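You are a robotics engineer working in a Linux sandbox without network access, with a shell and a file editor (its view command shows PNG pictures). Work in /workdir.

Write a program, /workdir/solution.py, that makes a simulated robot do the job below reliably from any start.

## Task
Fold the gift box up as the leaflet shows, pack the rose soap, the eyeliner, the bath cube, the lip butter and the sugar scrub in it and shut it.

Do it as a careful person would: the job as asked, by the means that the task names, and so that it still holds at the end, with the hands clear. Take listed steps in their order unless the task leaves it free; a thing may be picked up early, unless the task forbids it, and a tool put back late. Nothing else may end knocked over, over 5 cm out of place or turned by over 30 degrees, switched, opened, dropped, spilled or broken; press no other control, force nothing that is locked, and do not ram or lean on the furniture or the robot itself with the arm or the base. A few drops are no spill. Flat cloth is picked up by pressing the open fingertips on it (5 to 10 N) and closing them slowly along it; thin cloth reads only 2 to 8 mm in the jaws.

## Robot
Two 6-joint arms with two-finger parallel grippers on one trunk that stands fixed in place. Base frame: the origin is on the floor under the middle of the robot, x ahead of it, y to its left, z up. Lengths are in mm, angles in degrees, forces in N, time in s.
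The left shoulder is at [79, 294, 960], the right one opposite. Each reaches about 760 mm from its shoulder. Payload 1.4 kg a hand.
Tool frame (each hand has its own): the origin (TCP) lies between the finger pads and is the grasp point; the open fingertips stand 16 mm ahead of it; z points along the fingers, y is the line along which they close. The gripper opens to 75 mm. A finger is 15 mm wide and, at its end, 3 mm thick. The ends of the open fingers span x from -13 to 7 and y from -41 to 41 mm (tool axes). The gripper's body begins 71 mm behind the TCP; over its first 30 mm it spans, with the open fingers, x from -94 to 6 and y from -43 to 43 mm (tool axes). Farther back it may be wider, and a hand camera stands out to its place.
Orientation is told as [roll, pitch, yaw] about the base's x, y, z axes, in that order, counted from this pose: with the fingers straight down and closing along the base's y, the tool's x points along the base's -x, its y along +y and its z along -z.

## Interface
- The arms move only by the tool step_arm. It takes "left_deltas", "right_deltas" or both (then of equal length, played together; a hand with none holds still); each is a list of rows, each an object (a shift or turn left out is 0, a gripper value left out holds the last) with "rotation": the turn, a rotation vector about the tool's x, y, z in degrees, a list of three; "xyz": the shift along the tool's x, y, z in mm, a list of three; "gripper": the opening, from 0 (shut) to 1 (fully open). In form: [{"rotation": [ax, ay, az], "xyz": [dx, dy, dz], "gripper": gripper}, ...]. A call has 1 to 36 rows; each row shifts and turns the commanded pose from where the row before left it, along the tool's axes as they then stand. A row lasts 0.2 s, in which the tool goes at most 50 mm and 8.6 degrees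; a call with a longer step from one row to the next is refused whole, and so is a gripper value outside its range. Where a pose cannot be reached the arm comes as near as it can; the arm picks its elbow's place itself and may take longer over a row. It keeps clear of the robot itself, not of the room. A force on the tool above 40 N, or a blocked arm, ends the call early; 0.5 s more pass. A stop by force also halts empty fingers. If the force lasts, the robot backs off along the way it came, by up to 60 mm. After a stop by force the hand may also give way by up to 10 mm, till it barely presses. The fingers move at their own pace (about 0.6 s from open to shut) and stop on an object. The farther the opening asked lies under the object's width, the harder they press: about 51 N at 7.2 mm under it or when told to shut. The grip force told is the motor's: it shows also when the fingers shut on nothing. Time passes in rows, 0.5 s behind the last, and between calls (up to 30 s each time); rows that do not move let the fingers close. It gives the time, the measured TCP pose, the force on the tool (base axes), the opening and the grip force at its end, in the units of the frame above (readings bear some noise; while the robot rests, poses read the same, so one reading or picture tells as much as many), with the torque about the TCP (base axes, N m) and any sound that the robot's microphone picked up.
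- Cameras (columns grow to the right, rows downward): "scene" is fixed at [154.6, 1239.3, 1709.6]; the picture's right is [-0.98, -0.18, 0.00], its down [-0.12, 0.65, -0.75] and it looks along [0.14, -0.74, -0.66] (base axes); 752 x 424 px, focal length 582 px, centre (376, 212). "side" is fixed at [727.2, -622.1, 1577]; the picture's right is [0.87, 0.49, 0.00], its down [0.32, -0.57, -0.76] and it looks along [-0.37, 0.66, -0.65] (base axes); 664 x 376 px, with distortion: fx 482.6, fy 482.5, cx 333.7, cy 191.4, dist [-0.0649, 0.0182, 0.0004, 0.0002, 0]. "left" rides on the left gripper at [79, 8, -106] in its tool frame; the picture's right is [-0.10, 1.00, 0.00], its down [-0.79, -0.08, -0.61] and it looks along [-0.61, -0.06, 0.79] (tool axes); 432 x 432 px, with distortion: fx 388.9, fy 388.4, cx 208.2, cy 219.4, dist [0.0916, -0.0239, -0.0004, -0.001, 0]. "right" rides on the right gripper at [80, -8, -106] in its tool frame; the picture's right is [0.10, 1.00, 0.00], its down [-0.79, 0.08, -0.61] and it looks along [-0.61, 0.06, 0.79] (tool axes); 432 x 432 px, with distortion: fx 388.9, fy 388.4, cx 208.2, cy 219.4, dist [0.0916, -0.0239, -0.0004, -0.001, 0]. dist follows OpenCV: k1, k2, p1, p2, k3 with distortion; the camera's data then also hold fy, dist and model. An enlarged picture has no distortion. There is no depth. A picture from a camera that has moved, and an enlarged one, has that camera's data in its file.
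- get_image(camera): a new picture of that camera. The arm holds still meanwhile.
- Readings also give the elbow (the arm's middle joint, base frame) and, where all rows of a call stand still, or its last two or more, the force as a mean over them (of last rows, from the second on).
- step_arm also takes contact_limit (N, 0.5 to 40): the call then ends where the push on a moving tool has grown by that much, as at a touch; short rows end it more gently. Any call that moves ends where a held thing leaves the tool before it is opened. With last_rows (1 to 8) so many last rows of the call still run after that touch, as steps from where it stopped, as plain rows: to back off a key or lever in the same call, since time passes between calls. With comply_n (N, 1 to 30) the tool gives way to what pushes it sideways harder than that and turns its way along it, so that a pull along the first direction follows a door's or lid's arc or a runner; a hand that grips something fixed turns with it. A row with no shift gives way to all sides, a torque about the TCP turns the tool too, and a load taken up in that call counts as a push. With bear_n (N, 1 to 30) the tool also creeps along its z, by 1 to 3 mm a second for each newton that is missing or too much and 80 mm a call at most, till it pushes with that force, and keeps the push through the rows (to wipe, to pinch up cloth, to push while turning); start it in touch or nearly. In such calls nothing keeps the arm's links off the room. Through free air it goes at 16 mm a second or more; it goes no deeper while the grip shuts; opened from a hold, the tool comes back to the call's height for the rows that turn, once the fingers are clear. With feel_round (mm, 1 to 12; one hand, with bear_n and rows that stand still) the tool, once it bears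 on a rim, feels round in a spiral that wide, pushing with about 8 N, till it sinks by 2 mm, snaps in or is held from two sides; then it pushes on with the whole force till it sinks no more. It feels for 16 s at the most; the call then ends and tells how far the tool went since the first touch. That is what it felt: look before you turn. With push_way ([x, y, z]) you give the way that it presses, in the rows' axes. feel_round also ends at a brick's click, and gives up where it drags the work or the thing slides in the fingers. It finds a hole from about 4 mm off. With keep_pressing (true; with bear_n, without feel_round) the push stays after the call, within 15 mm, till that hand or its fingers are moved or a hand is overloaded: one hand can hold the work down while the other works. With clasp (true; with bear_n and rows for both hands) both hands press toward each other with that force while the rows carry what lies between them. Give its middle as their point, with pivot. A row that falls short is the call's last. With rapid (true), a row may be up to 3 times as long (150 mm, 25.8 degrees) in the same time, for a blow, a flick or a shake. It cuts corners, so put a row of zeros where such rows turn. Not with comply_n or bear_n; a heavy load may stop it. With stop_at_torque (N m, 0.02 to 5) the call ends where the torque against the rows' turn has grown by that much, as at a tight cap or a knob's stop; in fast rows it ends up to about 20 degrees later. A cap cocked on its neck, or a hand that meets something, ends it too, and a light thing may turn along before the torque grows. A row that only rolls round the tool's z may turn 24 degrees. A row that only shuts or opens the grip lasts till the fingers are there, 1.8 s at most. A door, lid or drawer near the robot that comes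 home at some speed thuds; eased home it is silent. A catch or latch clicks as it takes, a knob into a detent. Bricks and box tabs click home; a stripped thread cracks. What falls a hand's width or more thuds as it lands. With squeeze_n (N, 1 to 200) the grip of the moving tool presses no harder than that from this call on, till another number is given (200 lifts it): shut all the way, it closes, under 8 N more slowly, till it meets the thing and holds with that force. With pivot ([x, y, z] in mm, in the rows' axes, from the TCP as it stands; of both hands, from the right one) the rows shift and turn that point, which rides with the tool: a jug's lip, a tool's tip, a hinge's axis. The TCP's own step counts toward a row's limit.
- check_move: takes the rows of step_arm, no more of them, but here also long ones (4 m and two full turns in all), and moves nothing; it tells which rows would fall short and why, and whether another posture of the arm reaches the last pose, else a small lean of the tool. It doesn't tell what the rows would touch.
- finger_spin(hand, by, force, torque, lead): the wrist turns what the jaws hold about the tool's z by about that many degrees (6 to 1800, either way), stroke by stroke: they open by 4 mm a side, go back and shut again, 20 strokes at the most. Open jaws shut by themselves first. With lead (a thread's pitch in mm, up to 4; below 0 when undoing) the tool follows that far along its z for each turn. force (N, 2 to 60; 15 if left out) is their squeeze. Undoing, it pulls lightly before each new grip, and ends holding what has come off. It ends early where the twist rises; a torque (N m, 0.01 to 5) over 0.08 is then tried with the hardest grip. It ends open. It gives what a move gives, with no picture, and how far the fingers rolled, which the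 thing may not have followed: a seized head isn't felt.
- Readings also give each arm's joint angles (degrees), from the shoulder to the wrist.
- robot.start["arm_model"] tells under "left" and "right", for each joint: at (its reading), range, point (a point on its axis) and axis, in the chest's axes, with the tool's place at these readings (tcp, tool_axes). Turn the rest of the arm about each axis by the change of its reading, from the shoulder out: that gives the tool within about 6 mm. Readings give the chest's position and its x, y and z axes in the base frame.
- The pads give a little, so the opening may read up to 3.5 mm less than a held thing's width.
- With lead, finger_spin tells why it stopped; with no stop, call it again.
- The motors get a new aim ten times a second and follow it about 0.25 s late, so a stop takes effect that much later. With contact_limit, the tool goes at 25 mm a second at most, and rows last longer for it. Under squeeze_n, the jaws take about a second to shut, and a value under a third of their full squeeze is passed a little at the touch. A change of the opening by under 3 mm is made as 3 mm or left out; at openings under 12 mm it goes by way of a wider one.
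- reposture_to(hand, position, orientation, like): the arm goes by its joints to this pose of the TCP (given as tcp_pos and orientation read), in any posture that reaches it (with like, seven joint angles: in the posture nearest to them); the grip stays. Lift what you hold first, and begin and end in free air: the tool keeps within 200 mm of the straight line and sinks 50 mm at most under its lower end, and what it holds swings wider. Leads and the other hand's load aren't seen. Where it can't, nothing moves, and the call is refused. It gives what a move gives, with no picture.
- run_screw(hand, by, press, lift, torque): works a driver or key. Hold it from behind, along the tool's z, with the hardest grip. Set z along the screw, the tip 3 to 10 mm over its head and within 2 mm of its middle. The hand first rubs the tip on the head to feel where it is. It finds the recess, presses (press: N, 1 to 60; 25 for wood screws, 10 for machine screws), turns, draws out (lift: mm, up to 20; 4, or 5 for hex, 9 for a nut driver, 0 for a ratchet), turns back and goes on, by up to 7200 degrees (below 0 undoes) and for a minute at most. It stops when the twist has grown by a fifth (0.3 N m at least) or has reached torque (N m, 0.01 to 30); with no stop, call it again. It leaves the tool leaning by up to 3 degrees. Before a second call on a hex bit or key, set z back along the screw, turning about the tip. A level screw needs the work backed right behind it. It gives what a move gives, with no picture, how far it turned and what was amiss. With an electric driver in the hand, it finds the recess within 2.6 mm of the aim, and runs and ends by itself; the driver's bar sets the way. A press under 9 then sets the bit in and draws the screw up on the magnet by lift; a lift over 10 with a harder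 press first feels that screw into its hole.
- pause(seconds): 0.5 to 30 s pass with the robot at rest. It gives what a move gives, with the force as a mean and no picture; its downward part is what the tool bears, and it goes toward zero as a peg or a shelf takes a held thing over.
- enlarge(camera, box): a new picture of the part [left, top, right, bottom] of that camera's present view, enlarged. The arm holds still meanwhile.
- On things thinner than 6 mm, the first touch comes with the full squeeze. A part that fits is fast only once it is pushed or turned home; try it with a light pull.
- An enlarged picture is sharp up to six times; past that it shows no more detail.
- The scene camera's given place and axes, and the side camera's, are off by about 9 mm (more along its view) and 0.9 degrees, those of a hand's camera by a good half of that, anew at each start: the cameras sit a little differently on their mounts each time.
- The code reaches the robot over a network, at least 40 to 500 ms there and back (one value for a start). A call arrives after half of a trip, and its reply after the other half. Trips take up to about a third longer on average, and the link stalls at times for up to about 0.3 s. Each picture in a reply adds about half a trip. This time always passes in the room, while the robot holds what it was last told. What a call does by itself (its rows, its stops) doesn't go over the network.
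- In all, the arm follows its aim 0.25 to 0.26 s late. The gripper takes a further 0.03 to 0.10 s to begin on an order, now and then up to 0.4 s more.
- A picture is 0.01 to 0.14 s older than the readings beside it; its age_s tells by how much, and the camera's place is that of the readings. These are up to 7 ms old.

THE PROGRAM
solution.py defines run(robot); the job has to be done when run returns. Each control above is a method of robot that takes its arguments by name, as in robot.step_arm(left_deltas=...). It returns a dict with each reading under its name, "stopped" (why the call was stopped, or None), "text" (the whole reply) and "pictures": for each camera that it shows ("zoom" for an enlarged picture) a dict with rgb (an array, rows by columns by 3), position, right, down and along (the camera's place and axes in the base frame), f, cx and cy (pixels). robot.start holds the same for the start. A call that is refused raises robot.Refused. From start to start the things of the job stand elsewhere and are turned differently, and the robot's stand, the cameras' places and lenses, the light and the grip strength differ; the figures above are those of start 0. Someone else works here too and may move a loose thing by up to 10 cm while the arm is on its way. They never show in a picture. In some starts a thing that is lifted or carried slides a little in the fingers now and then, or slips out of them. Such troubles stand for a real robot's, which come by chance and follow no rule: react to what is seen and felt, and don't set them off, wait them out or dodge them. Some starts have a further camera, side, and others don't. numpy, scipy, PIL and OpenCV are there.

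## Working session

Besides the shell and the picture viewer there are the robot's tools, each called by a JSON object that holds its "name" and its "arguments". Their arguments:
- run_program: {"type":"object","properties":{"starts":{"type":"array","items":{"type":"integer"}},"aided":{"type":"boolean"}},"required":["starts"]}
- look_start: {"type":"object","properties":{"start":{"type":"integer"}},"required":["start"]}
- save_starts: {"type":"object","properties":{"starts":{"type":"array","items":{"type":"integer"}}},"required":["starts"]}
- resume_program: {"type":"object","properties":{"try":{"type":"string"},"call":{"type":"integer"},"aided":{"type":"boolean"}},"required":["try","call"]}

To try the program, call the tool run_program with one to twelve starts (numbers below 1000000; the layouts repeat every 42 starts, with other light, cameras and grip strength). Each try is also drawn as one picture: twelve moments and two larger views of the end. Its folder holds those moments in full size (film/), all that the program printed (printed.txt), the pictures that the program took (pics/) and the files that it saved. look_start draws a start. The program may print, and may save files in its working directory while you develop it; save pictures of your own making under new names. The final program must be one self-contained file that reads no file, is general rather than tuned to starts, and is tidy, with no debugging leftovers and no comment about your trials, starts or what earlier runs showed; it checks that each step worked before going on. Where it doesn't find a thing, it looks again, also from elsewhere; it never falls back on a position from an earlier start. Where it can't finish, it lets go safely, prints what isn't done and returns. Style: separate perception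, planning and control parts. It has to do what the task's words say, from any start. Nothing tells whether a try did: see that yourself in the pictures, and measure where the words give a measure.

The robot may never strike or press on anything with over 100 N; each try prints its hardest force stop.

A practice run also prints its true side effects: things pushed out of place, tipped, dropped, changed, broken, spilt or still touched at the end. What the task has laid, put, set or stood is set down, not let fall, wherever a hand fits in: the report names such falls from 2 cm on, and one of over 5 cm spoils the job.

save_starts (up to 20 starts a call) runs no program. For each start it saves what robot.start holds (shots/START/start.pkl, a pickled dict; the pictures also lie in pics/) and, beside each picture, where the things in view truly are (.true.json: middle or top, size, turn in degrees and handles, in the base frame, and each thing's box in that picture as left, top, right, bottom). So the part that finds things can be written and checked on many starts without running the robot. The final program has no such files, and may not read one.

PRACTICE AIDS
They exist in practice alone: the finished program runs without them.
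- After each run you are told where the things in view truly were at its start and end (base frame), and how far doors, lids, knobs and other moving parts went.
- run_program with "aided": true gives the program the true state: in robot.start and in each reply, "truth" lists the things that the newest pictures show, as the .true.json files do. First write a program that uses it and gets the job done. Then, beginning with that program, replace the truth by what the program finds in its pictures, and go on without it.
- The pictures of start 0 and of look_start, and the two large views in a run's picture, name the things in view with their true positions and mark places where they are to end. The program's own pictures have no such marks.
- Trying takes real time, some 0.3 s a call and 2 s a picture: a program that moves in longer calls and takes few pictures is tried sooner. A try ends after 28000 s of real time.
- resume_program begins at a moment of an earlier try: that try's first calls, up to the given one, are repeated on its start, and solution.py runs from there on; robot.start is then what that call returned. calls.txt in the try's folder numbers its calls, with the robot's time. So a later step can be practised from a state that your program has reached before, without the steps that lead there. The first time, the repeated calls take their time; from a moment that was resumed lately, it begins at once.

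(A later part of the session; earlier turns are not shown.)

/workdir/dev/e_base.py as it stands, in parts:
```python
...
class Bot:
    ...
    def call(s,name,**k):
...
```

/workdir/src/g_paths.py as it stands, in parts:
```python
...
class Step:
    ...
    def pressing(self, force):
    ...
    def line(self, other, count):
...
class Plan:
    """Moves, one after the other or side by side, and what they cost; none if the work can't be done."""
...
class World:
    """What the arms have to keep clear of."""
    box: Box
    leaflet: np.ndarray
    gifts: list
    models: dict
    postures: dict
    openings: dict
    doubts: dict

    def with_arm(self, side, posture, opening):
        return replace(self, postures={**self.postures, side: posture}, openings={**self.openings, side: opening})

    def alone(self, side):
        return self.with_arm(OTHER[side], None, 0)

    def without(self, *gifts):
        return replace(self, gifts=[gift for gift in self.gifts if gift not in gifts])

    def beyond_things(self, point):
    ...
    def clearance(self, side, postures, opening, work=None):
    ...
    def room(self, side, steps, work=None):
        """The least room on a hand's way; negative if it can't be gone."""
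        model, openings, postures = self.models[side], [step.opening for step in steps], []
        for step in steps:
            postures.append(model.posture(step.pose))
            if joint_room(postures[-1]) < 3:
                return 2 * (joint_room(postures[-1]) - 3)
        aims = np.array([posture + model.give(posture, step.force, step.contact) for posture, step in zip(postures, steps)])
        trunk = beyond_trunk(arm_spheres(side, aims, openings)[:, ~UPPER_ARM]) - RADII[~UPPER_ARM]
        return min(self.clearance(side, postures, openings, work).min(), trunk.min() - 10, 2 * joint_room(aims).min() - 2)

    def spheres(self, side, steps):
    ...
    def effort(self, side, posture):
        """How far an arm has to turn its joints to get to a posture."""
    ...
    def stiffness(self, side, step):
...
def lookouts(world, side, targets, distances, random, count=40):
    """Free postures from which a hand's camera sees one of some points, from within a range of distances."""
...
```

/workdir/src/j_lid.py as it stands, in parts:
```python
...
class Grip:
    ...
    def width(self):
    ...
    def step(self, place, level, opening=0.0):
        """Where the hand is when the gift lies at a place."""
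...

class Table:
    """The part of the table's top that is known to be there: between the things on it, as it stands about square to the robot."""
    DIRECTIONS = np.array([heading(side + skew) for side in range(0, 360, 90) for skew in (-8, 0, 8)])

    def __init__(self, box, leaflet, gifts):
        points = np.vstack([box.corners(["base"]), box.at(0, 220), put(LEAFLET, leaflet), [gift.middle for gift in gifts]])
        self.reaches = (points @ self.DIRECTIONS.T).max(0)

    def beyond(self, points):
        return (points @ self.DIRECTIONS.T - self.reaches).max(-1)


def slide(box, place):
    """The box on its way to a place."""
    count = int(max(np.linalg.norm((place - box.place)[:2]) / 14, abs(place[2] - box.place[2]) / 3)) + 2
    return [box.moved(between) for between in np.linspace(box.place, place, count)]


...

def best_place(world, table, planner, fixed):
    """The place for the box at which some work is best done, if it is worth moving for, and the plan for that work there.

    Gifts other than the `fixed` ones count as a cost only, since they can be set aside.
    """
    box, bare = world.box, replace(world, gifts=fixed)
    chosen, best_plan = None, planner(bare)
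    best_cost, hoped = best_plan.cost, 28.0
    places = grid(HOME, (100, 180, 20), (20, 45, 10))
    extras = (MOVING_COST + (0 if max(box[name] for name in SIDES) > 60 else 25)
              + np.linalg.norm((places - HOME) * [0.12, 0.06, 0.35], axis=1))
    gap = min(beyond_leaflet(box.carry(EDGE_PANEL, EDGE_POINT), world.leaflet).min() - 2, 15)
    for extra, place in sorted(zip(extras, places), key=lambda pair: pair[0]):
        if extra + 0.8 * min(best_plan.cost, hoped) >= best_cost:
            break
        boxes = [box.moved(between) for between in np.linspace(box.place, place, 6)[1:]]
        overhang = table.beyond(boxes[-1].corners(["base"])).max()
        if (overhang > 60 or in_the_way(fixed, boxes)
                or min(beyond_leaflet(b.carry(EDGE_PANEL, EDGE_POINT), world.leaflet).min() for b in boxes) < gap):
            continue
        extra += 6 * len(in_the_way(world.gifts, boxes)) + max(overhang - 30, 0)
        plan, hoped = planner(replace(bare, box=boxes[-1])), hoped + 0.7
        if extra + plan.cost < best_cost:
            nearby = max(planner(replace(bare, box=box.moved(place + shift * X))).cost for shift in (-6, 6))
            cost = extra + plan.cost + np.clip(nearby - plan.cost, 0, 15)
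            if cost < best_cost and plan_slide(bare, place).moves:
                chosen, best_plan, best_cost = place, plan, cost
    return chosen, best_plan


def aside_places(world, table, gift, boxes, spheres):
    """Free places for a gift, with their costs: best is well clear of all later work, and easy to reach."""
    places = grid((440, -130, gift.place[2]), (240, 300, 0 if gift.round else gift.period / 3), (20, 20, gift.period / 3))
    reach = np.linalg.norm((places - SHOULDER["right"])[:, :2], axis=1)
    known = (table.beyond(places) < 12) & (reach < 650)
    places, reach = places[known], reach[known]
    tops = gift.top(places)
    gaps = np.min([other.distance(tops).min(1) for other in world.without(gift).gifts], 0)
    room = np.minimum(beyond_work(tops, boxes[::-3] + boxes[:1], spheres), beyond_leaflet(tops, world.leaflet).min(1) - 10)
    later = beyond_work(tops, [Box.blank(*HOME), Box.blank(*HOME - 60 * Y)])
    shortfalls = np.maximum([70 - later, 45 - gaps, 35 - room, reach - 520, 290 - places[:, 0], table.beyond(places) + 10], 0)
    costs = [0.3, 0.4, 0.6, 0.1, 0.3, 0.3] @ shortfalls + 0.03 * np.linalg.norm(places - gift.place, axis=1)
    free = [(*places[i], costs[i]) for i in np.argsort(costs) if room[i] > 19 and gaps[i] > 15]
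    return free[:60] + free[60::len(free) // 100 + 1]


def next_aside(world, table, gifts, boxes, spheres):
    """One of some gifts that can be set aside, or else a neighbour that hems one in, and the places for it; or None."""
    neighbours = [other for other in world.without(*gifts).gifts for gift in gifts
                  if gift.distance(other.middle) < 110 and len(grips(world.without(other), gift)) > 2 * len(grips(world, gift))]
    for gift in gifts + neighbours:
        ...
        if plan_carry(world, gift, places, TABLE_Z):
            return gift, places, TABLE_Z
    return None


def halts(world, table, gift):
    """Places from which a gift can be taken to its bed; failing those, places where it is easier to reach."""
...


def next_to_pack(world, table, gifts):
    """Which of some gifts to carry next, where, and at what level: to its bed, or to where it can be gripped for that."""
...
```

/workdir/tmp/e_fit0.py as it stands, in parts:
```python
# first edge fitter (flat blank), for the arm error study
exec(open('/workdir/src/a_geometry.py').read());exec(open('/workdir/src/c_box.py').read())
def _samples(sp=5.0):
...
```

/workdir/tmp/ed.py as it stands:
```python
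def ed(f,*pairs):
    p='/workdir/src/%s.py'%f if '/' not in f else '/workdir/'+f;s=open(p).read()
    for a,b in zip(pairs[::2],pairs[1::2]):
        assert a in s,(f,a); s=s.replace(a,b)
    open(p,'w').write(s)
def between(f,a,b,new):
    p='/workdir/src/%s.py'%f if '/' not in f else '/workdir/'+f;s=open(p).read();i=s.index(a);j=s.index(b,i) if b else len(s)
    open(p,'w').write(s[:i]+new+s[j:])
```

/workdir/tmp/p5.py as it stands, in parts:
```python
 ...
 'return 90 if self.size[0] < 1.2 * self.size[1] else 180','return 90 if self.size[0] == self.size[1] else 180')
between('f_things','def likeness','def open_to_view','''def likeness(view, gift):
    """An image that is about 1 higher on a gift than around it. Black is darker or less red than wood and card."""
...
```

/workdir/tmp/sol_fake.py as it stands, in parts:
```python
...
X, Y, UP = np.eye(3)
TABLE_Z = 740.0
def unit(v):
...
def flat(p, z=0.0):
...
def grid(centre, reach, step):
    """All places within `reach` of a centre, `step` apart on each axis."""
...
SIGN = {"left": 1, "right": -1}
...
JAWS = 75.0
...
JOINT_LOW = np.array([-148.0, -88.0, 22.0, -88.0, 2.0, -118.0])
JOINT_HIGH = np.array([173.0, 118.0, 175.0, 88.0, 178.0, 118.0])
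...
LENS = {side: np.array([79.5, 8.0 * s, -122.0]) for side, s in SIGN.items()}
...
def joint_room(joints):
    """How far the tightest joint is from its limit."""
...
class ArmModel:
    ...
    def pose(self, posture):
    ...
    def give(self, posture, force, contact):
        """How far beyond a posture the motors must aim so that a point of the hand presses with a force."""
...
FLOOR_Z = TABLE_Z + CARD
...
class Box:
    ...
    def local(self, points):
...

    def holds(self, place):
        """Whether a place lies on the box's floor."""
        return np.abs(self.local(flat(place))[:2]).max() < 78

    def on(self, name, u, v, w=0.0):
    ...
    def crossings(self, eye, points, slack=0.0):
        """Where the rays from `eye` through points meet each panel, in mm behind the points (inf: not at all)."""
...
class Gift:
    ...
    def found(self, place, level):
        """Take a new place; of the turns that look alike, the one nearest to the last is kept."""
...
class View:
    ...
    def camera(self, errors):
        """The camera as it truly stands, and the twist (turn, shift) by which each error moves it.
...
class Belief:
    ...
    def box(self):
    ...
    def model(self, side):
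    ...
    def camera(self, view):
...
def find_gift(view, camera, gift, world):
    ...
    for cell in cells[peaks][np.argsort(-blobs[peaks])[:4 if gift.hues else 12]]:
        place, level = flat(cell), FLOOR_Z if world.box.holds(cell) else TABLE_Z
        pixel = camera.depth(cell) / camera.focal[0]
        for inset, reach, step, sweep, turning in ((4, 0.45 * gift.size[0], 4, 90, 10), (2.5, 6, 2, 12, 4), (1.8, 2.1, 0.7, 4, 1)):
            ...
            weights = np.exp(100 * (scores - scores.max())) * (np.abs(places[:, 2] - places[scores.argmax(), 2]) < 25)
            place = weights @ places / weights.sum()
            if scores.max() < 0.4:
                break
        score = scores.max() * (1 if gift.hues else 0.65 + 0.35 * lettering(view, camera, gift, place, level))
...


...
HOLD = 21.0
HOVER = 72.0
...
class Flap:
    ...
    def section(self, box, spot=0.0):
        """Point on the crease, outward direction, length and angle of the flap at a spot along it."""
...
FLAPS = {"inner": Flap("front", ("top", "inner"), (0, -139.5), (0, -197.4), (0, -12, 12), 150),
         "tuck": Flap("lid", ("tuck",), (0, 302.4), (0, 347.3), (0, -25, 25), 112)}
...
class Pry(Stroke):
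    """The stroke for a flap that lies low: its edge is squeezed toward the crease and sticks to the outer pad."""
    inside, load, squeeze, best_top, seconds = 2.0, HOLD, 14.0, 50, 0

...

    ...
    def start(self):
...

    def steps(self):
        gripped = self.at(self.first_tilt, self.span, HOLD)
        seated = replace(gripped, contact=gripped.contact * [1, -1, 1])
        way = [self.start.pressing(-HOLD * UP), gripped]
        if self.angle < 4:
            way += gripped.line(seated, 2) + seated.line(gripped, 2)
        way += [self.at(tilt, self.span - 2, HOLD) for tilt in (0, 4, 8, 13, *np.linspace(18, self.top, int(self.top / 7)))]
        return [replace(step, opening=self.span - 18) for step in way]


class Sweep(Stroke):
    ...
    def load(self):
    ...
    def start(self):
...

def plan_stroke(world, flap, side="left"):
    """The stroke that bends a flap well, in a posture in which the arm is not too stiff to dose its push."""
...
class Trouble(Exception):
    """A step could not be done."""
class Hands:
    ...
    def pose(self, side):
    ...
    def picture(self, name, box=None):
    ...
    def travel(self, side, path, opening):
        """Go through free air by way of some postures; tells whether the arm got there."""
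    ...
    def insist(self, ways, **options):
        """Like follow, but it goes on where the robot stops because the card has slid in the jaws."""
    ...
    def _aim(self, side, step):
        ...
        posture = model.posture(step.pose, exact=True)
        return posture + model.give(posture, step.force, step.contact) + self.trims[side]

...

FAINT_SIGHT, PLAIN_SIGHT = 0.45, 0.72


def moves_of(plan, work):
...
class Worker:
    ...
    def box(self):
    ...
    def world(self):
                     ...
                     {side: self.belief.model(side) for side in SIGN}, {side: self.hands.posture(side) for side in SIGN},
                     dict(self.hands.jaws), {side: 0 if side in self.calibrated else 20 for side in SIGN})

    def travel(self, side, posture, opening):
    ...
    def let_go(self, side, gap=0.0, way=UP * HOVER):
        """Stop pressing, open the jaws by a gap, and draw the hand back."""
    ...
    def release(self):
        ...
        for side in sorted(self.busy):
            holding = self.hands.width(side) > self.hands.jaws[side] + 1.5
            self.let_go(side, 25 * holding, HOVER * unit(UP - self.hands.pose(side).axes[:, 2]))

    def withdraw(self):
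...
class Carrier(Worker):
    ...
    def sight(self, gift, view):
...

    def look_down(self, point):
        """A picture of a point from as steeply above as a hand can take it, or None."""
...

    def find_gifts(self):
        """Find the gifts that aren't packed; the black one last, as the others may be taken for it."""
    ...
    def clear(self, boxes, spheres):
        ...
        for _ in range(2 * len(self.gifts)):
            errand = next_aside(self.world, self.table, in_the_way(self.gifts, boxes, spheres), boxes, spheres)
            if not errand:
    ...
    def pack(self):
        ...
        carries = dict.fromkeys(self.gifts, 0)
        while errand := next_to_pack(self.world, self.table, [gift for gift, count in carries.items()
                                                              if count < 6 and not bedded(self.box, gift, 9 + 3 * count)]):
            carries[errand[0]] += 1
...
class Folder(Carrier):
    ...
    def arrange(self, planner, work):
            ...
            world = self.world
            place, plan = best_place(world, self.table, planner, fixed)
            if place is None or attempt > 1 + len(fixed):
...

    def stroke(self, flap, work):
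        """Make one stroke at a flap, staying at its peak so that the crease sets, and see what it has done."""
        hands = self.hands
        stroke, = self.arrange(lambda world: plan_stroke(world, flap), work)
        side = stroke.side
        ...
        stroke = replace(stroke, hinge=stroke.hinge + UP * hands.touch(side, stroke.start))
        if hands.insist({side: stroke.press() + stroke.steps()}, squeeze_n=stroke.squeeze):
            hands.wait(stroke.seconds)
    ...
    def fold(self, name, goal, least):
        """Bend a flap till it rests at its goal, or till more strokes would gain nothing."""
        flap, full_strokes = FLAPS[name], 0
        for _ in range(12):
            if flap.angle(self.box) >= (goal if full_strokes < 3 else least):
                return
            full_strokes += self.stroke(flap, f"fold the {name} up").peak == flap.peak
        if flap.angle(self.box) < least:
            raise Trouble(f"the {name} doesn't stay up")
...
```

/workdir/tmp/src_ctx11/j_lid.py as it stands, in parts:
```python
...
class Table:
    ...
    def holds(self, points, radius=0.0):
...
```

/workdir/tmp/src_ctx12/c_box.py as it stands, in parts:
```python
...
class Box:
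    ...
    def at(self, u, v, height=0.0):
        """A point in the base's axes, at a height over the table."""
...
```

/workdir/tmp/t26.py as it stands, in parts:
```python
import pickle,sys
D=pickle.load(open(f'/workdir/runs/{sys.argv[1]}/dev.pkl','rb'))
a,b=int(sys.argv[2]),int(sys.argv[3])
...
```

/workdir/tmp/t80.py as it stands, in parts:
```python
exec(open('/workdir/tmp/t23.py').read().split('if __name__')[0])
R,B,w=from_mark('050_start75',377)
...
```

```bash
cd /workdir; cat > tmp/e2.py <<'EOF'
import sys; sys.path.insert(0,'/workdir/tmp')
from ed import *
s=open('/workdir/src/j_lid.py').read()
T=s[s.index('class Table:'):s.index('def slide(box')]
ed('j_lid',T,'')
open('/workdir/src/c_box.py','a').write('\n\n'+T.rstrip()+'\n')
ed('g_paths','''    doubts: dict

''','''    doubts: dict
    table: Table = None

''','''        """The least room on a hand's way; negative if it can't be gone."""
''','''        """The least room on a hand's way; negative if it can't be gone, or if it bears down where the table may end."""
''','''        return min(self.clearance(side, postures, openings, work).min(), trunk.min() - 10, 2 * joint_room(aims).min() - 2)
''','''        return min(self.clearance(side, postures, openings, work).min(), trunk.min() - 10, 2 * joint_room(aims).min() - 2,
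                   *[32 - self.table.beyond(step.pose.at(step.contact)) for step in steps if step.force[2] < -8])
''')
EOF
python3 tmp/e2.py; bash tmp/lg.sh 050_start79 fold_lid_flaps shut | head -30;  bash tmp/lg.sh 050_start65 find_gifts shut | head -80
```

```text
MARK fold_lid_flaps 575 t1306 wall3475 cpu267 436,227,2 lw=94 rw=87 tuc=67
CARRY 577 bath cube right 270 0 [517 -39 -55] [ 440 -110  -54]
  insist #583 t1353 r [   0.7 -330.5   12.6] tilt-0.1 F [ 1  1 -1] w35.6/0 g16 | 436,227,2 lw=94 rw=87 tuc=67
  insist #590 t1362 r [  -2.8 -335.4   77.1] tilt-0.4 F [-1  0 -1] w44.8/45 g0 | 436,227,2 lw=94 rw=87 tuc=67
SLIDE [436.1 222.7   1.5] [415.  45.  10.] ('right side',) l at [81 35 23] z [-0.  0. -1.] x [0. 1. 0.] c1
  insist #596 t1378 l [  48.3 -127.1   23. ] tilt0.1 F [-6  3  1] w2.8/0 g11 | 415,53,10
  insist #597 t1380 l [  46.6 -125.1   91.7] tilt-0.2 F [-1  0  0] w28.8/29 g0 | 415,53,10
SEEN n2 414,49,9 lw=95 rw=87 tuc=68
PLAN 600 151s r at [  0 -45   3] z [ 0.  0. -1.] x [-1.   0.2  0. ] c0 | l at [  0 309  19] z [ 0.  -0.4 -0.9] x [-1. -0. -0.] c0
  insist #605 t1401 r [  0.7 -47.7   3.6] tilt-0.0 F [ 0  0 24] w0.0/0 g42 | 415,53,10
  STOP 610 None ['left hand out of reach, approached as far as the arm can: row 16 (row 16: joint 4 at its end (1 is at the shoulder); short by 7.0 mm and 0.0 degrees)']
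  insist #610 t1412 l [  0.1 185.2 208. ] tilt19.7 F [-3  3 -3] w2.4/2 g20 | 415,53,10 lid=12 tuc=46
TROUBLE 610 the left hand was stopped
  STOP 611 None ['left hand out of reach, approached as far as the arm can: row 4 (row 4: joint 4 at its end (1 is at the shoulder); short by 16.0 mm and 0.0 degrees)']
  insist #611 t1414 l [ -0.1 184.6 208.8] tilt19.7 F [ 0  1 -2] w2.4/2 g20 | 415,53,10 lid=12 tuc=46
  insist #612 t1416 r [  1.2 -49.7  74.4] tilt-0.3 F [ 1  0 -2] w0.0/0 g42 | 422,13,10 T10 lid=4 tuc=62
TROUBLE 636 the box can't be made out
SEEN n13 414,49,9 bac=20 lw=95 lid=4(+5) rw=87 tuc=65(+13)
WRONG the box can't be made out {'lid': np.float64(5.3), 'tuck': np.float64(13.227532733533153)} [  14.5 -458.5  -67.3]
TROUBLE 659 the box can't be made out
SEEN n13 414,49,9 bac=20 lw=95 lid=4(+5) rw=87 tuc=65(+13)
WRONG the box can't be made out {'lid': np.float64(5.3), 'tuck': np.float64(13.227532733533153)} [  14.5 -458.5  -67.3]
TROUBLE 682 the box can't be made out
SEEN n13 414,49,9 bac=20 lw=95 lid=4(+5) rw=87 tuc=65(+13)
WRONG the box can't be made out {'lid': np.float64(5.3), 'tuck': np.float64(13.227532733533153)} [  14.5 -458.5  -67.3]
Not done: fold the back wall up, pack the gifts, shut the lid, draw the hands back. Reason: the box can't be made out.
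END t1578 400,508,77 bac=19 lw=94
MARK find_gifts 188 t290 wall530 cpu23 553,228,22 
PLAN 188 0s Pry ls a0 in2 top30 lean0 K1.8
  insist #197 t315 l [-95.5  36.1  12.3] tilt28.2 F [ 3 -2 20] w37.9/37 g0 | 550,228,23 
  insist #198 t318 l [-110.9   41.    74.4] tilt-2.6 F [ 4 -1  0] w75.0/75 g0 | 548,228,23
SEEN n2 541,230,22 
PLAN 201 0s Pry ls a2 in2 top30 lean0 K1.8
  insist #207 t337 l [-96.4  38.2  13.1] tilt28.6 F [ 2 -1 18] w38.6/37 g0 | 543,228,23
  insist #208 t340 l [-112.7   42.5   73.7] tilt-2.3 F [ 4 -1  0] w75.0/75 g0 | 542,228,23
SEEN n2 535,230,22 
PLAN 211 0s Pry ls a4 in2 top30 lean0 K1.9
  insist #217 t360 l [-92.2  37.   13.1] tilt27.6 F [ 6 -1 20] w37.8/37 g0 | 540,227,23
  insist #218 t364 l [-111.9   41.8   74.3] tilt-2.1 F [ 3  0 -1] w75.0/75 g0 | 538,227,22
SEEN n2 532,229,22
PLAN 221 0s Pry ls a8 in2 top30 lean0 K1.7
  insist #227 t386 l [-92.9  -4.3  15.4] tilt28.1 F [ 3 -3 23] w49.6/37 g11 | 538,227,22
  insist #228 t389 l [-108.9    0.7   73.7] tilt-1.9 F [ 2 -2  0] w74.8/75 g0 | 533,228,22
SEEN n2 527,230,22
PLAN 231 0s Pry ls a12 in2 top30 lean0 K1.7
  insist #238 t409 l [-95.2  -3.6  15.7] tilt27.7 F [ 4 -3 22] w48.9/36 g10 | 532,228,22
  insist #239 t412 l [-111.1    0.2   75.5] tilt-2.4 F [ 4 -1 -1] w74.8/75 g0 | 530,228,22
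SEEN n2 523,230,21
PLAN 242 0s Pry ls a17 in2 top30 lean0 K1.8
  insist #251 t430 l [-94.9  -4.7  15.7] tilt27.8 F [ 3 -3 22] w47.3/35 g14 | 529,227,22
  insist #252 t433 l [-110.4    0.1   75.7] tilt-2.6 F [ 3 -1 -1] w74.6/75 g0 | 527,228,21
SEEN n2 520,230,21
PLAN 255 0s Pry ls a21 in2 top30 lean0 K1.8
  insist #262 t456 l [-94.   -4.5  15.6] tilt27.8 F [ 4 -2 21] w46.1/34 g8 | 526,227,21
  insist #263 t459 l [-111.1    1.    74.3] tilt-2.1 F [ 2 -1  0] w74.8/75 g0 | 524,227,21
SEEN n2 519,229,21
PLAN 266 0s Pry ls a24 in2 top30 lean0 K1.8
  insist #275 t479 l [-94.5  -3.3  14.8] tilt27.9 F [ 3 -3 20] w44.9/33 g10 | 523,226,21
  insist #276 t482 l [-108.6    1.3   74. ] tilt-2.3 F [ 3  0 -3] w75.0/75 g0 | 521,227,21
SEEN n2 515,229,21
PLAN 279 0s Pry ls a25 in2 top30 lean0 K1.8
  insist #287 t500 l [-92.8  -3.2  15.6] tilt28.2 F [ 2 -3 20] w44.0/32 g11 | 520,226,21
  insist #288 t503 l [-109.5    0.9   75.4] tilt-2.3 F [-4  2  0] w75.0/75 g0 | 518,226,21
SEEN n2 511,228,20
PLAN 291 0s Pry ls a27 in2 top30 lean0 K1.9
  insist #299 t517 l [-93.5  -3.9  14.8] tilt27.6 F [ 2 -3 19] w41.9/31 g9 | 516,225,21
  insist #300 t520 l [-108.6   -0.1   74.7] tilt-2.9 F [ 3 -2  0] w75.0/75 g0 | 514,225,20
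SEEN n2 509,227,20
PLAN 303 0s Pry ls a29 in2 top30 lean0 K1.9
  STOP 311 stopped in row 3 (left hand): the force on the tool passed its limit at 40 N (the readings []
  insist #311 t534 l [-103.1    0.4    2.9] tilt-4.1 F [ 2 -1  5] w34.2/34 g3 | 512,224,20
  insist #312 t537 l [-113.     4.    70.4] tilt-0.9 F [ 0  0 -2] w74.8/75 g0 | 517,226,21
SEEN n2 510,228,20
PLAN 316 0s Pry ls a30 in2 top30 lean0 K1.9
  STOP 322 stopped in row 3 (left hand): the force on the tool passed its limit at 40 N (the readings []
  insist #322 t549 l [-102.5    1.     2.4] tilt-4.4 F [ 0 -1  8] w35.0/35 g3 | 515,224,20
  insist #323 t552 l [-113.2    1.8   68.7] tilt-0.9 F [ 0 -1 -1] w74.5/75 g0 | 522,227,21
SEEN n2 515,229,21
TROUBLE 327 the left side doesn't stay up
SEEN n2 515,229,21
MARK find_gifts 347 t588 wall1231 cpu43 522,227,21
PLAN 347 0s Pry rs a0 in2 top50 lean-15 K0.8
  insist #354 t604 l [91.4  3.  21.2] tilt49.2 F [ 5  1 14] w36.3/37 g0 | 521,227,21
  insist #355 t608 l [112.3  -5.8  78.4] tilt-2.8 F [-5 -1  0] w75.0/75 g0 | 522,226,21
SEEN n2 516,228,21
PLAN 358 0s Pry rs a0 in2 top50 lean-15 K0.8
  insist #365 t624 l [94.8  2.3 21.7] tilt49.4 F [-6  3 22] w35.6/37 g0 | 522,226,21
  insist #366 t628 l [110.4  -8.3  76.7] tilt-2.7 F [-6 -1  0] w75.0/75 g0 | 527,216,19
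SEEN n3 521,219,19
PLAN 371 0s Pry rs a1 in2 top50 lean-15 K0.8
  insist #380 t650 l [91.3 43.5 20.8] tilt49.3 F [ 5  0 12] w36.0/37 g0 | 526,216,19
  insist #381 t653 l [110.3  34.1  79.7] tilt-2.6 F [ 7  2 -1] w75.0/75 g0 | 526,215,19
SEEN n2 522,217,19
PLAN 384 0s Pry rs a-0 in2 top50 lean-15 K0.7
  insist #392 t672 l [90.4 44.3 19.9] tilt49.0 F [ 3  2 12] w36.0/37 g0 | 522,215,19
  insist #393 t675 l [110.9  34.3  79. ] tilt-3.0 F [-6 -1 -1] w75.0/75 g0 | 523,214,19
SEEN n2 517,217,19
PLAN 396 0s Pry rs a0 in2 top50 lean-15 K0.7
  insist #402 t690 l [91.9  3.3 20.3] tilt49.1 F [ 5  1 12] w36.0/37 g0 | 522,214,19
  insist #403 t694 l [111.   -9.4  81.2] tilt-2.6 F [-6 -1  0] w74.6/75 g0 | 523,212,19
SEEN n3 517,215,19
PLAN 408 0s Pry rs a0 in2 top50 lean-15 K0.7
  insist #417 t717 l [90.7  1.5 20.3] tilt49.6 F [ 1  1 16] w37.1/37 g0 | 523,212,19
  insist #418 t721 l [110.5  -6.9  78. ] tilt-2.7 F [-6  0  0] w75.0/75 g0 | 524,211,19
SEEN n3 517,214,19
PLAN 423 0s Pry rs a0 in2 top50 lean-15 K0.7
  insist #432 t746 l [87.   3.2 20. ] tilt49.2 F [ 5  0 11] w37.0/37 g0 | 523,211,19
```

```bash
cd /workdir; cat > tmp/e3.py <<'EOF'
import sys; sys.path.insert(0,'/workdir/tmp')
from ed import *
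ed('m_job','''{side: 0 if side in self.calibrated else 20 for side in SIGN})''','''{side: 0 if side in self.calibrated else 20 for side in SIGN}, self.table)''',
'''            holding = self.hands.width(side) > self.hands.jaws[side] + 1.5
            self.let_go(side, 25 * holding, HOVER''','''            self.let_go(side, 25 * (self.hands.width(side) > 1), HOVER''',
'next_aside(self.world, self.table, ','next_aside(self.world, ','next_to_pack(self.world, self.table, [gift for gift, count in carries.items()\n                                                              if','next_to_pack(self.world, [gift for gift, count in carries.items()\n                                                  if',
'best_place(world, self.table, ','best_place(world, ',
'''    def stroke(self, flap, work):''','''    def stroke(self, flap, work, misses=0):''',
'lambda world: plan_stroke(world, flap), work','lambda world: plan_stroke(world, flap, misses), work',
'''        if hands.insist({side: stroke.press() + stroke.steps()}, squeeze_n=stroke.squeeze):''',
'''        if hands.insist({side: stroke.press()}, squeeze_n=7) and hands.insist({side: stroke.steps()}, squeeze_n=stroke.squeeze):''',
'''        flap, full_strokes = FLAPS[name], 0
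        for _ in range(12):
            if flap.angle(self.box) >= (goal if full_strokes < 3 else least):
                return
            full_strokes += self.stroke(flap, f"fold the {name} up").peak == flap.peak
''','''        flap, full_strokes, misses = FLAPS[name], 0, 0
        for _ in range(16):
            angle = flap.angle(self.box)
            if angle >= (goal if full_strokes < 3 else least):
                return
            full_strokes += self.stroke(flap, f"fold the {name} up", misses).peak == flap.peak
            misses += flap.angle(self.box) < angle + 3
''')
ed('j_lid','def best_place(world, table, planner','def best_place(world, planner','overhang = table.beyond','overhang = world.table.beyond',
'def aside_places(world, table, ','def aside_places(world, ','aside_places(world, table, ','aside_places(world, ','(table.beyond(places)','(world.table.beyond(places)',' table.beyond(places) + 10',' world.table.beyond(places) + 10',
'def next_aside(world, table, ','def next_aside(world, ','halts(world, table, ','halts(world, ','def next_to_pack(world, table, ','def next_to_pack(world, ')
ed('k_hands','''        return posture + model.give(posture, step.force, step.contact) + self.trims[side]''','''        return np.clip(posture + model.give(posture, step.force, step.contact) + self.trims[side], JOINT_LOW, JOINT_HIGH)''')
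ed('h_folds','inside, load, squeeze, best_top, seconds = 2.0,','inside, load, squeeze, best_top, seconds = 3.0,',
'''    def steps(self):
        gripped = self.at(self.first_tilt, self.span, HOLD)
        seated = replace(gripped, contact=gripped.contact * [1, -1, 1])
        way = [self.start.pressing(-HOLD * UP), gripped]
        if self.angle < 4:
            way += gripped.line(seated, 2) + seated.line(gripped, 2)
        way += [self.at(tilt, self.span - 2, HOLD) for tilt in (0, 4, 8, 13, *np.linspace(18, self.top, int(self.top / 7)))]
        return [replace(step, opening=self.span - 18) for step in way]
''','''    def squeezed(self, tilt, width):
        return replace(self.at(tilt, width, HOLD), opening=self.span - 18)

    def press(self):
        return super().press() + [self.squeezed(self.first_tilt, self.span + slack) for slack in (7, 0)]

    def steps(self):
        gripped = self.press()[-1]
        seated = replace(gripped, contact=gripped.contact * [1, -1, 1])
        way = gripped.line(seated, 2) + seated.line(gripped, 2) if self.angle < 4 else []
        return way + [self.squeezed(tilt, self.span - 2) for tilt in (0, 4, 8, 13, *np.linspace(18, self.top, int(self.top / 7)))]
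''')
between('h_folds','def plan_stroke',None,'''def plan_stroke(world, flap, misses=0, side="left"):
    """The stroke that bends a flap well, in a posture in which the arm is not too stiff to dose its push.

    The more strokes have missed, the more a good posture is worth, and each time another spot is preferred.
    """
    best, kind = Plan(), Pry if flap.angle(world.box) < 30 - min(misses, 3) else Sweep
    worth, preferred = 2**min(misses, 3), flap.spots[misses % len(flap.spots)]
    for lean, spot, flip in itertools.product((0, 15, -15, 30), flap.spots, (1, -1)):
        stroke = kind(side, flap, spot, *flap.section(world.box, spot), 0, lean, flip)
        if joint_room(world.models[side].posture(stroke.start.pose)) < 3:
            continue
        cost = (0.4 * worth * abs(lean) + 0.04 * abs(spot - preferred)
                + (12 if kind is Pry else 6) * max(world.stiffness(side, stroke.start) - 1.8, 0))
        for top in range(stroke.best_top, 20, -5):
            if cost >= best.cost:
                break
            stroke = replace(stroke, top=top)
            room = stroke.room(world.alone(side))
            if room > 0 and cost + 0.3 * max(10 - room, 0) < best.cost:
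                best = Plan(cost + 0.3 * max(10 - room, 0), (stroke,))
            cost += 5 * worth
    return best
''')
ed('f_things','''        place, level = flat(cell), FLOOR_Z if world.box.holds(cell) else TABLE_Z
        pixel =''','''        place, level, pixel = flat(cell), world.box.level(cell),''','''            place = weights @ places / weights.sum()
''','''            place = weights @ places / weights.sum()
            level = world.box.level(place)
''')
ed('c_box','''    def holds(self, place):
        """Whether a place lies on the box's floor."""
        return np.abs(self.local(flat(place))[:2]).max() < 78
''','''    def level(self, place):
        """What a thing at a place lies on: the box's floor or the table."""
        return FLOOR_Z if np.abs(self.local(flat(place))[:2]).max() < 80 else TABLE_Z
''')
between('m_job','    def look_down','    def find_gifts','''    def look_down(self, point, distances):
        """A picture of a point and what is around it, from as steeply above as a hand can take it; or None."""
        world, options = self.world, []
        for side in self.idle:
            for posture in lookouts(world, side, [point], distances, self.random):
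                eye = world.models[side].pose(posture).at(LENS[side])
                shown = np.mean(world.box.crossings(eye, point + grid((0, 0, 0), (25, 25, 0), (25, 25, 1))).min(0) > 0)
                options.append((unit(eye - point)[2] + shown - 0.002 * world.effort(side, posture), side, posture))
        if not options:
            return None
        _, side, posture = max(options, key=lambda option: option[0])
        self.travel(side, posture, JAWS)
        return self.hands.picture(side)

    def hints(self, gift):
        """Where to look for a gift, and from how far: where the scene camera shows it, where it last lay, then all around."""
        for last in (gift.place, None):
            score, place, _ = self.sight(gift, self.hands.picture("scene"))
            yield from ((point, NEAR_LOOK) for point in (place if score > FAINT_SIGHT else None, last) if point is not None)
            self.withdraw()
        around = grid((470, -60, 0), (190, 280, 0), (127, 140, 1)) + flat(self.random.uniform(-50, 50, 2))
        first = self.box.at(0, -300) if gift.place is None else gift.place
        yield from ((point, FAR_LOOK) for point in sorted(around, key=lambda point: np.linalg.norm(point - flat(first))))

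    def seek(self, gift):
        """Find a gift with a hand's camera. What shows off the point looked at is looked at once more, from another side."""
        for point, first in self.hints(gift):
            for distances in (first, NEAR_LOOK):
                view = self.look_down(flat(point, TABLE_Z + 22), distances)
                score, place, level = self.sight(gift, view) if view else (0, None, None)
                if score < FAINT_SIGHT:
                    break
                if score > PLAIN_SIGHT and np.linalg.norm((place - point)[:2]) < 30:
                    return gift.found(place, level)
                point = place
        raise Trouble(f"the {gift.name} can't be found")

''')
ed('m_job','FAINT_SIGHT, PLAIN_SIGHT = 0.45, 0.72\n','FAINT_SIGHT, PLAIN_SIGHT = 0.45, 0.72\nNEAR_LOOK, FAR_LOOK = (210, 300), (260, 380)\n')
EOF
python3 tmp/e3.py; grep -n "holds(" src/*.py; grep -n "table" src/j_lid.py | grep -v '"""'; grep "sight" runs/050_start65/log.txt | head -70 | cut -c1-100
```

```text
src/j_lid.py:136:def floor_holds(box):
src/j_lid.py:143:    return plan_pair(world, floor_holds(world.box), back_pushes(world.box, "left"))
src/j_lid.py:154:    plan = plan_pair(world, floor_holds(box), lid_lifts(box, "left"))
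374:        overhang = world.table.beyond(boxes[-1].corners(["base"])).max()
392:    known = (world.table.beyond(places) < 12) & (reach < 650)
398:    shortfalls = np.maximum([70 - later, 45 - gaps, 35 - room, reach - 520, 290 - places[:, 0], world.table.beyond(places) + 10], 0)
  sight #26 scene rs 0.34 [659 202  19] err [245 202  23] tilt 0 z740
  sight #28 right rs 0.38 [572  46  32] err [158  46  36] tilt 0 z740
  sight #30 left rs 0.70 [426  -2  -3] err [12 -2  0] tilt 0 z740
  sight #32 right rs 1.00 [407   3  -3] err [-6  3  0] tilt 0 z740
  sight #33 scene bc 0.61 [ 384 -539  -51] err [-138 -350   79] tilt 0 z740
  sight #35 right bc 0.00 None 
  sight #37 right bc 0.00 None 
  sight #39 right bc 0.00 None 
  sight #41 right bc 0.00 None 
  sight #43 right bc 0.36 [ 510 -194  -34] err [-12  -5 -83] tilt 0 z740
  sight #45 right bc 0.00 None 
  sight #47 right bc 0.65 [ 519 -185  -45] err [-3  3 85] tilt 0 z740
  sight #49 right bc 0.99 [ 518 -184  -40] err [ -4   4 -89] tilt 0 z740
  sight #50 scene lb 0.51 [ 320 -267    0] err [-285  -99    0] tilt 0 z740
  sight #52 right lb 0.00 None 
  sight #54 right lb 0.00 None 
  sight #56 right lb 0.00 None 
  sight #58 left lb 0.00 None 
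  sight #60 right lb 0.00 None 
  sight #62 left lb 0.00 None 
  sight #64 left lb 0.00 None 
  sight #66 right lb 1.00 [ 600 -164    0] err [-5  3  0] tilt 0 z740
  sight #68 right lb 1.00 [ 601 -164    0] err [-4  3  0] tilt 0 z740
  sight #69 scene ss 0.32 [156 344   0] err [-499  585    0] tilt 0 z740
  sight #71 left ss 0.34 [469 -69   0] err [-186  171    0] tilt 0 z740
  sight #73 left ss 0.00 None 
  sight #75 right ss 0.39 [ 648 -234    0] err [-7  6  0] tilt 0 z740
  sight #77 right ss 0.28 [475 -64   0] err [-180  176    0] tilt 0 z740
  sight #79 left ss 0.40 [248  33   0] err [-407  274    0] tilt 0 z740
  sight #81 right ss 0.00 None 
  sight #83 left ss 0.00 None 
  sight #85 right ss 0.38 [ 649 -240    0] err [-6  0  0] tilt 0 z740
  sight #87 left ss 0.00 None 
  sight #89 right ss 0.38 [156  -6   0] err [-499  234    0] tilt 0 z740
  sight #91 right ss 0.00 None 
  sight #93 left ss 0.35 [162  35   0] err [-493  276    0] tilt 0 z740
  sight #95 right ss 0.33 [ 177 -141    0] err [-478   99    0] tilt 0 z740
  sight #97 left ss 0.00 None 
  sight #99 right ss 0.00 None 
  sight #102 scene rs 0.33 [656 216  28] err [242 216  32] tilt 0 z740
  sight #104 left rs 1.20 [416   0  -3] err [2 0 0] tilt 0 z740
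  sight #105 scene bc 0.65 [ 381 -528  -11] err [-141 -339  -60] tilt 0 z740
  sight #107 right bc 0.00 None 
  sight #109 right bc 1.19 [ 517 -184  -40] err [ -5   4 -89] tilt 0 z740
  sight #110 scene lb 0.43 [ 372 -512    0] err [-233 -344    0] tilt 0 z740
  sight #112 right lb 1.20 [ 598 -163    0] err [-7  4  0] tilt 0 z740
  sight #113 scene ss 0.32 [157 344   0] err [-498  585    0] tilt 0 z740
  sight #115 right ss 0.00 None 
  sight #117 left ss 0.00 None 
  sight #119 right ss 0.39 [ 647 -236    0] err [-8  4  0] tilt 0 z740
  sight #121 left ss 0.37 [473 -67   0] err [-182  173    0] tilt 0 z740
  sight #123 left ss 0.36 [245  40   0] err [-410  281    0] tilt 0 z740
  sight #125 right ss 0.00 None 
  sight #127 left ss 0.00 None 
  sight #129 right ss 0.37 [ 643 -251    0] err [-12 -10   0] tilt 0 z740
  sight #131 left ss 0.00 None 
  sight #133 right ss 0.40 [172 -38   0] err [-483  202    0] tilt 0 z740
  sight #135 right ss 0.25 [ 498 -282    0] err [-157  -41    0] tilt 0 z740
  sight #137 left ss 0.46 [202  31   0] err [-453  272    0] tilt 0 z740
  sight #139 left ss 0.38 [161  25   0] err [-494  266    0] tilt 0 z740
  sight #141 right ss 0.00 None 
  sight #143 left ss 0.33 [179 104   0] err [-476  345    0] tilt 0 z740
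  sight #145 right ss 0.00 None 
  sight #148 scene rs 0.34 [659 202  18] err [245 202  22] tilt 0 z740
  sight #150 right rs 1.20 [408   3  -3] err [-5  3  0] tilt 0 z740
  sight #151 scene bc 0.00 None 
  sight #153 right bc 1.16 [ 519 -184  -40] err [ -3   4 -89] tilt 0 z740
  sight #154 scene lb 0.40 [ 322 -269    0] err [-283 -101    0] tilt 0 z740
  sight #156 right lb 1.20 [ 602 -166    0] err [-3  1  0] tilt 0 z740
  sight #157 scene ss 0.34 [155 337   0] err [-500  578    0] tilt 0 z740
```

```bash
cd /workdir; cat > tmp/vw.py <<'EOF'
# vw.py run call... : mosaic of recorded views
import sys,pickle,cv2,numpy as np
D=pickle.load(open(f'/workdir/runs/{sys.argv[1]}/dev.pkl','rb'));ims=[]
for c in map(int,sys.argv[2:]):
    v=next(v for v in D['views'] if v['call']==c);im=cv2.imdecode(v['png'],1)[...,::-1].copy()
    im=cv2.resize(im,(int(im.shape[1]*380/im.shape[0]),380));cv2.putText(im,f"{c} {v['name']}",(5,18),0,.6,(0,255,255),2);ims.append(im)
rows=[[]]
for im in ims:
    if sum(i.shape[1] for i in rows[-1])+im.shape[1]>1540: rows.append([])
    rows[-1].append(im)
rows=[np.hstack(r) for r in rows];W=max(r.shape[1] for r in rows)
cv2.imwrite('/workdir/tmp/vw.png',np.vstack([np.pad(r,((0,0),(0,W-r.shape[1]),(0,0))) for r in rows]))
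EOF
python3 tmp/vw.py 050_start65 69 75 85 119 129 43 47
```

```text
(no output)
```

View /workdir/tmp/vw.png

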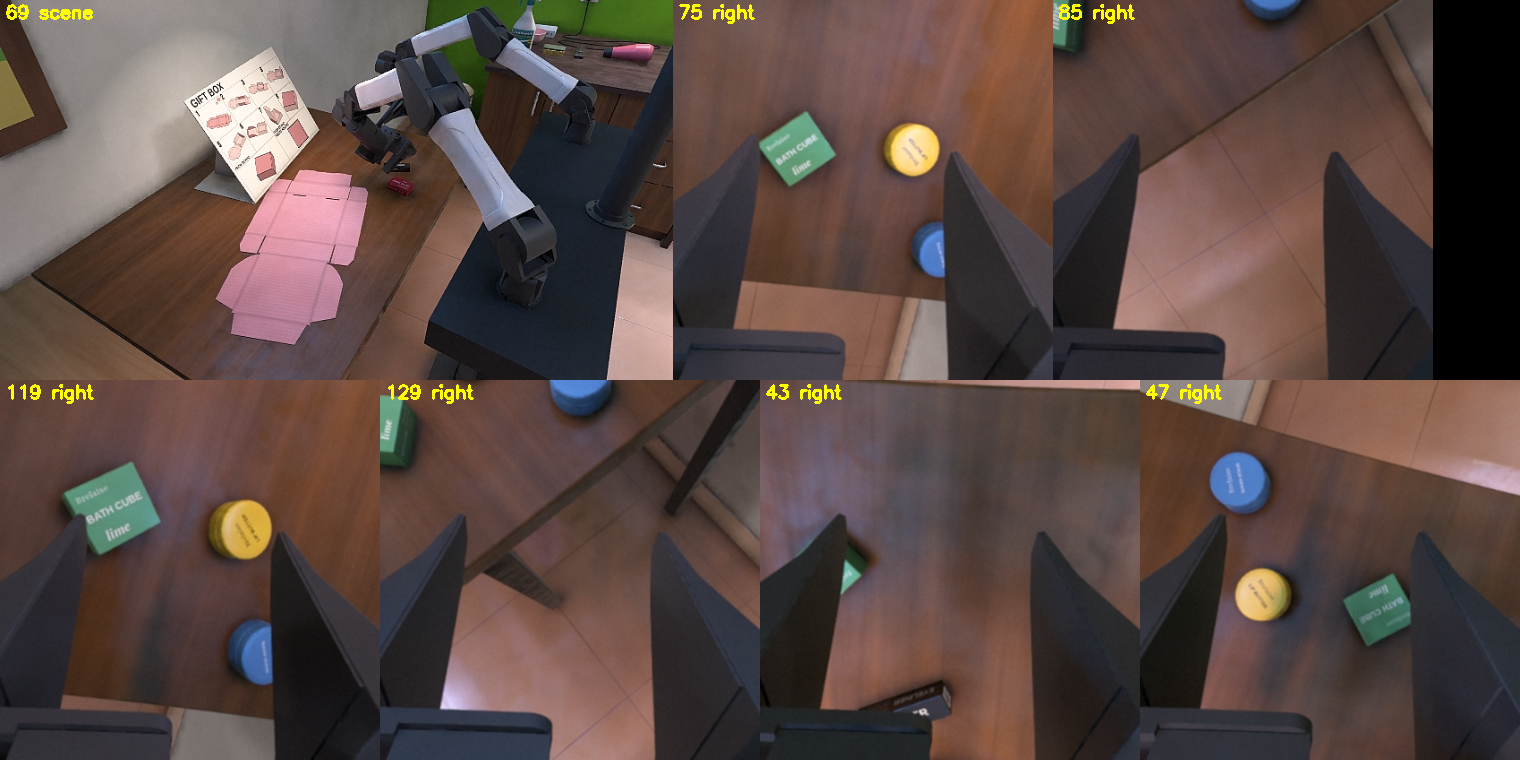

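```bash
cd /workdir; cat tmp/mkds.py tmp/t54.py tmp/t55.py; cat tmp/lib.py; ls tmp/*.pkl | head -30; ls tmp/ds* 2>/dev/null
```

```text
# dataset: views with full true state
exec(open('/workdir/tmp/lib.py').read())
def tname(n): return n.replace('gift box ','').replace(' wall','').replace('wall ','').replace('lid wing','wing').replace('lid flap','tuck')
def load(run):
    D=pickle.load(open(f'/workdir/runs/{run}/dev.pkl','rb'));H={n:[] for n in NAMES[1:]};P=[]
    for e in D['log']:
        for t in e['r'].get('truth') or []:
            n=tname(t['name'])
            if n in H and 'now' in t: H[n].append((e['call'],t['now']))
            if t['name']=='gift box': P.append((e['call'],[*t['centre'][:2],t['yaw']]))
    for r in D['views']:
        c=r['call'];near=lambda L:min(L,key=lambda x:abs(x[0]-c+.1)) if L else (c,0)
        r['true']=np.array(near(P)[1]+[near(H[n])[1] for n in NAMES[1:]],float);r['age']=np.array([near(H[n])[0]-c for n in NAMES[1:]]);r['run']=run
    return D['views']
if __name__=='__main__':
    for run in sys.argv[1:]:
        V=load(run);pickle.dump(V,open(f'/workdir/tmp/ds_{run}.pkl','wb'));print(run,len(V),sum('gift' in v for v in V),[int((np.abs(np.array([v['age'] for v in V]))[:,i]>8).mean()*100) for i in range(13)])
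    print(NAMES[1:])
# replay inspections with the recorded views: prior = true state before + what expect() gave
exec(open('/workdir/tmp/dv.py').read())
from multiprocessing import Pool
def groups(s):
    V=DS(s);off=offset(V);G={}
    for r in V:
        if 'gift' not in r and r['group']: G.setdefault(r['group'],[]).append(r)
    return G,off
def truth_of(g):
    age=np.abs([r['age'] for r in g]);i=age.argmin(0);return np.r_[g[0]['true'][:3],[g[k]['true'][3+j] for j,k in enumerate(i)]],age.min(0)
def prior(g,prev):
    _,B,_=mk(g[0]);T,age=truth_of(g)
    for n in NAMES[1:]:
        j=Box.slot(n)
        if B.spread(n)<2 and prev is not None and abs(B.mean[j]-prev[j])>3: B.mean[j]=prev[j]
    return B,T,age
def one(a):
    s,key,g,prev,off=a;B,T,age=prior(g,prev);doubt=[n for n in NAMES[1:] if B.spread(n)>DOUBT];sh=[];t=time.time()
    for k,r in enumerate(g):
        v,_,_=mk(r);reach=r['args'][0][0] if r['args'][0] else 0
        if v.name=='scene' and k: B.expect_place(B.box.place,30,10)
        sh.append(B.update(v,reach))
        if k and sh[-1]>GOOD_FIT and B.doubts()[:3].max()<2 and B.doubts().max()<3+k-1: done=True;break
    else: done=False
    e=B.mean[:BOX_VALUES]-T;e[:3]-=off
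    bad={short(n)+'*'*(n in doubt):'%d%+d/%d'%(T[Box.slot(n)],e[Box.slot(n)],B.spread(n)) for n in NAMES[1:] if (abs(e[Box.slot(n)])>5 and age[INDEX[n]-1]<4 and n not in('top','inner')) or B.spread(n)>DOUBT}
    return s,key,len(sh),len(g),done,np.round(sh,2),e[:3],bad,time.time()-t,[e[Box.slot(n)] for n in doubt if B.spread(n)<DOUBT]
if __name__=='__main__':
    A=[]
    for s in [int(x) if x.isdigit() else x for x in sys.argv[1:]] or (41,1,18,21,12):
        G,off=groups(s);prev=None
        for key,g in G.items(): A.append((s,key,g,prev,off));prev=truth_of(g)[0]
    R=Pool(2).map(one,A,4)
    for r in R:
        if r[7] or not r[4] or np.abs(r[6]).max()>4: print(r[0],r[1],'%d/%d'%r[2:4],'ok' if r[4] else 'OPEN',' '.join('%d'%(100*x) for x in r[5][:7]),r[6].astype(int),str(r[7]).replace("'",''))
    print(len(R),'open',sum(not r[4] for r in R),'wrong',sum(r[4] and bool(r[7]) for r in R),'time',np.percentile([r[8] for r in R],(50,90)),'err',np.percentile(np.abs(sum((r[9] for r in R),[])),(50,90)),'share',np.percentile(np.concatenate([r[5] for r in R if r[4]])*100,(2,10,50)))
exec(open('/workdir/tmp/t54.py').read().split('if __name__')[0])
ims=[]
for a in sys.argv[2:]:
    s,key=a.split('/');s=int(s) if s.isdigit() else s;G,off=groups(s);ks=list(G);i=ks.index(int(key));g=G[ks[i]];B,T,age=prior(g,truth_of(G[ks[i-1]])[0] if i else None);doubt=[n for n in NAMES[1:] if B.spread(n)>DOUBT]
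    for r in (g*9)[:int(sys.argv[1])]:
        v,_,rgb=mk(r);sh=B.update(v,r['args'][0][0] if r['args'][0] else 0);im=draw(B,v,rgb,'%s %d %.2f'%(s,r['call'],sh))
        for n in doubt:
            ev=B.evidence.get(n,0)
            if np.ndim(ev):
                for c,col in zip((ev[:,0]-ev[:,0].max(),ev[:,1]),((255,255,0),(0,255,255))): cv2.polylines(im,[np.c_[SWEEPS[n]*3,380-c*3].astype(np.int32)],False,col)
                x=int(T[Box.slot(n)]*3);cv2.line(im,(x,340),(x,430),(255,0,0));cv2.line(im,(0,380),(380,380),(128,128,128))
        ims.append(cv2.resize(im,(432,im.shape[0]*432//im.shape[1]),interpolation=cv2.INTER_AREA))
montage(ims,4)
import glob,pickle,sys
for f in sorted(glob.glob('/workdir/src/[a-y]_*.py')): exec(compile(open(f).read(),f,'exec'))
from PIL import Image
np.set_printoptions(precision=1,suppress=True,linewidth=200)
def start(s): return pickle.load(open(f'/workdir/shots/{s}/start.pkl','rb'))
def truth(s):
    import json
    T={}
    for f in glob.glob(f'/workdir/shots/{s}/pics/*.true.json'):
        for t in json.load(open(f))['things']: T[t['name']]=t
    return T
def montage(ims,cols,out='/workdir/tmp/m.png'):
    h=max(i.shape[0] for i in ims);w=max(i.shape[1] for i in ims);M=np.zeros((h*((len(ims)+cols-1)//cols),w*cols,3),np.uint8)
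    for k,i in enumerate(ims): M[k//cols*h:k//cols*h+i.shape[0],k%cols*w:k%cols*w+i.shape[1]]=i
    Image.fromarray(M).save(out)
tmp/dev.pkl
tmp/dev0.pkl
tmp/dev1.pkl
tmp/dev10.pkl
tmp/dev11.pkl
tmp/dev12.pkl
tmp/dev13.pkl
tmp/dev14.pkl
tmp/dev15.pkl
tmp/dev16.pkl
tmp/dev17.pkl
tmp/dev18.pkl
tmp/dev19.pkl
tmp/dev2.pkl
tmp/dev20.pkl
tmp/dev21.pkl
tmp/dev22.pkl
tmp/dev23.pkl
tmp/dev24.pkl
tmp/dev25.pkl
tmp/dev26.pkl
tmp/dev27.pkl
tmp/dev28.pkl
tmp/dev29.pkl
tmp/dev3.pkl
tmp/dev30.pkl
tmp/dev31.pkl
tmp/dev32.pkl
tmp/dev33.pkl
tmp/dev34.pkl
tmp/ds.py
tmp/ds_048_start1.pkl
tmp/ds_048_start12.pkl
tmp/ds_048_start18.pkl
tmp/ds_048_start21.pkl
tmp/ds_048_start37.pkl
tmp/ds_048_start41.pkl
tmp/ds_049_start21.pkl
```

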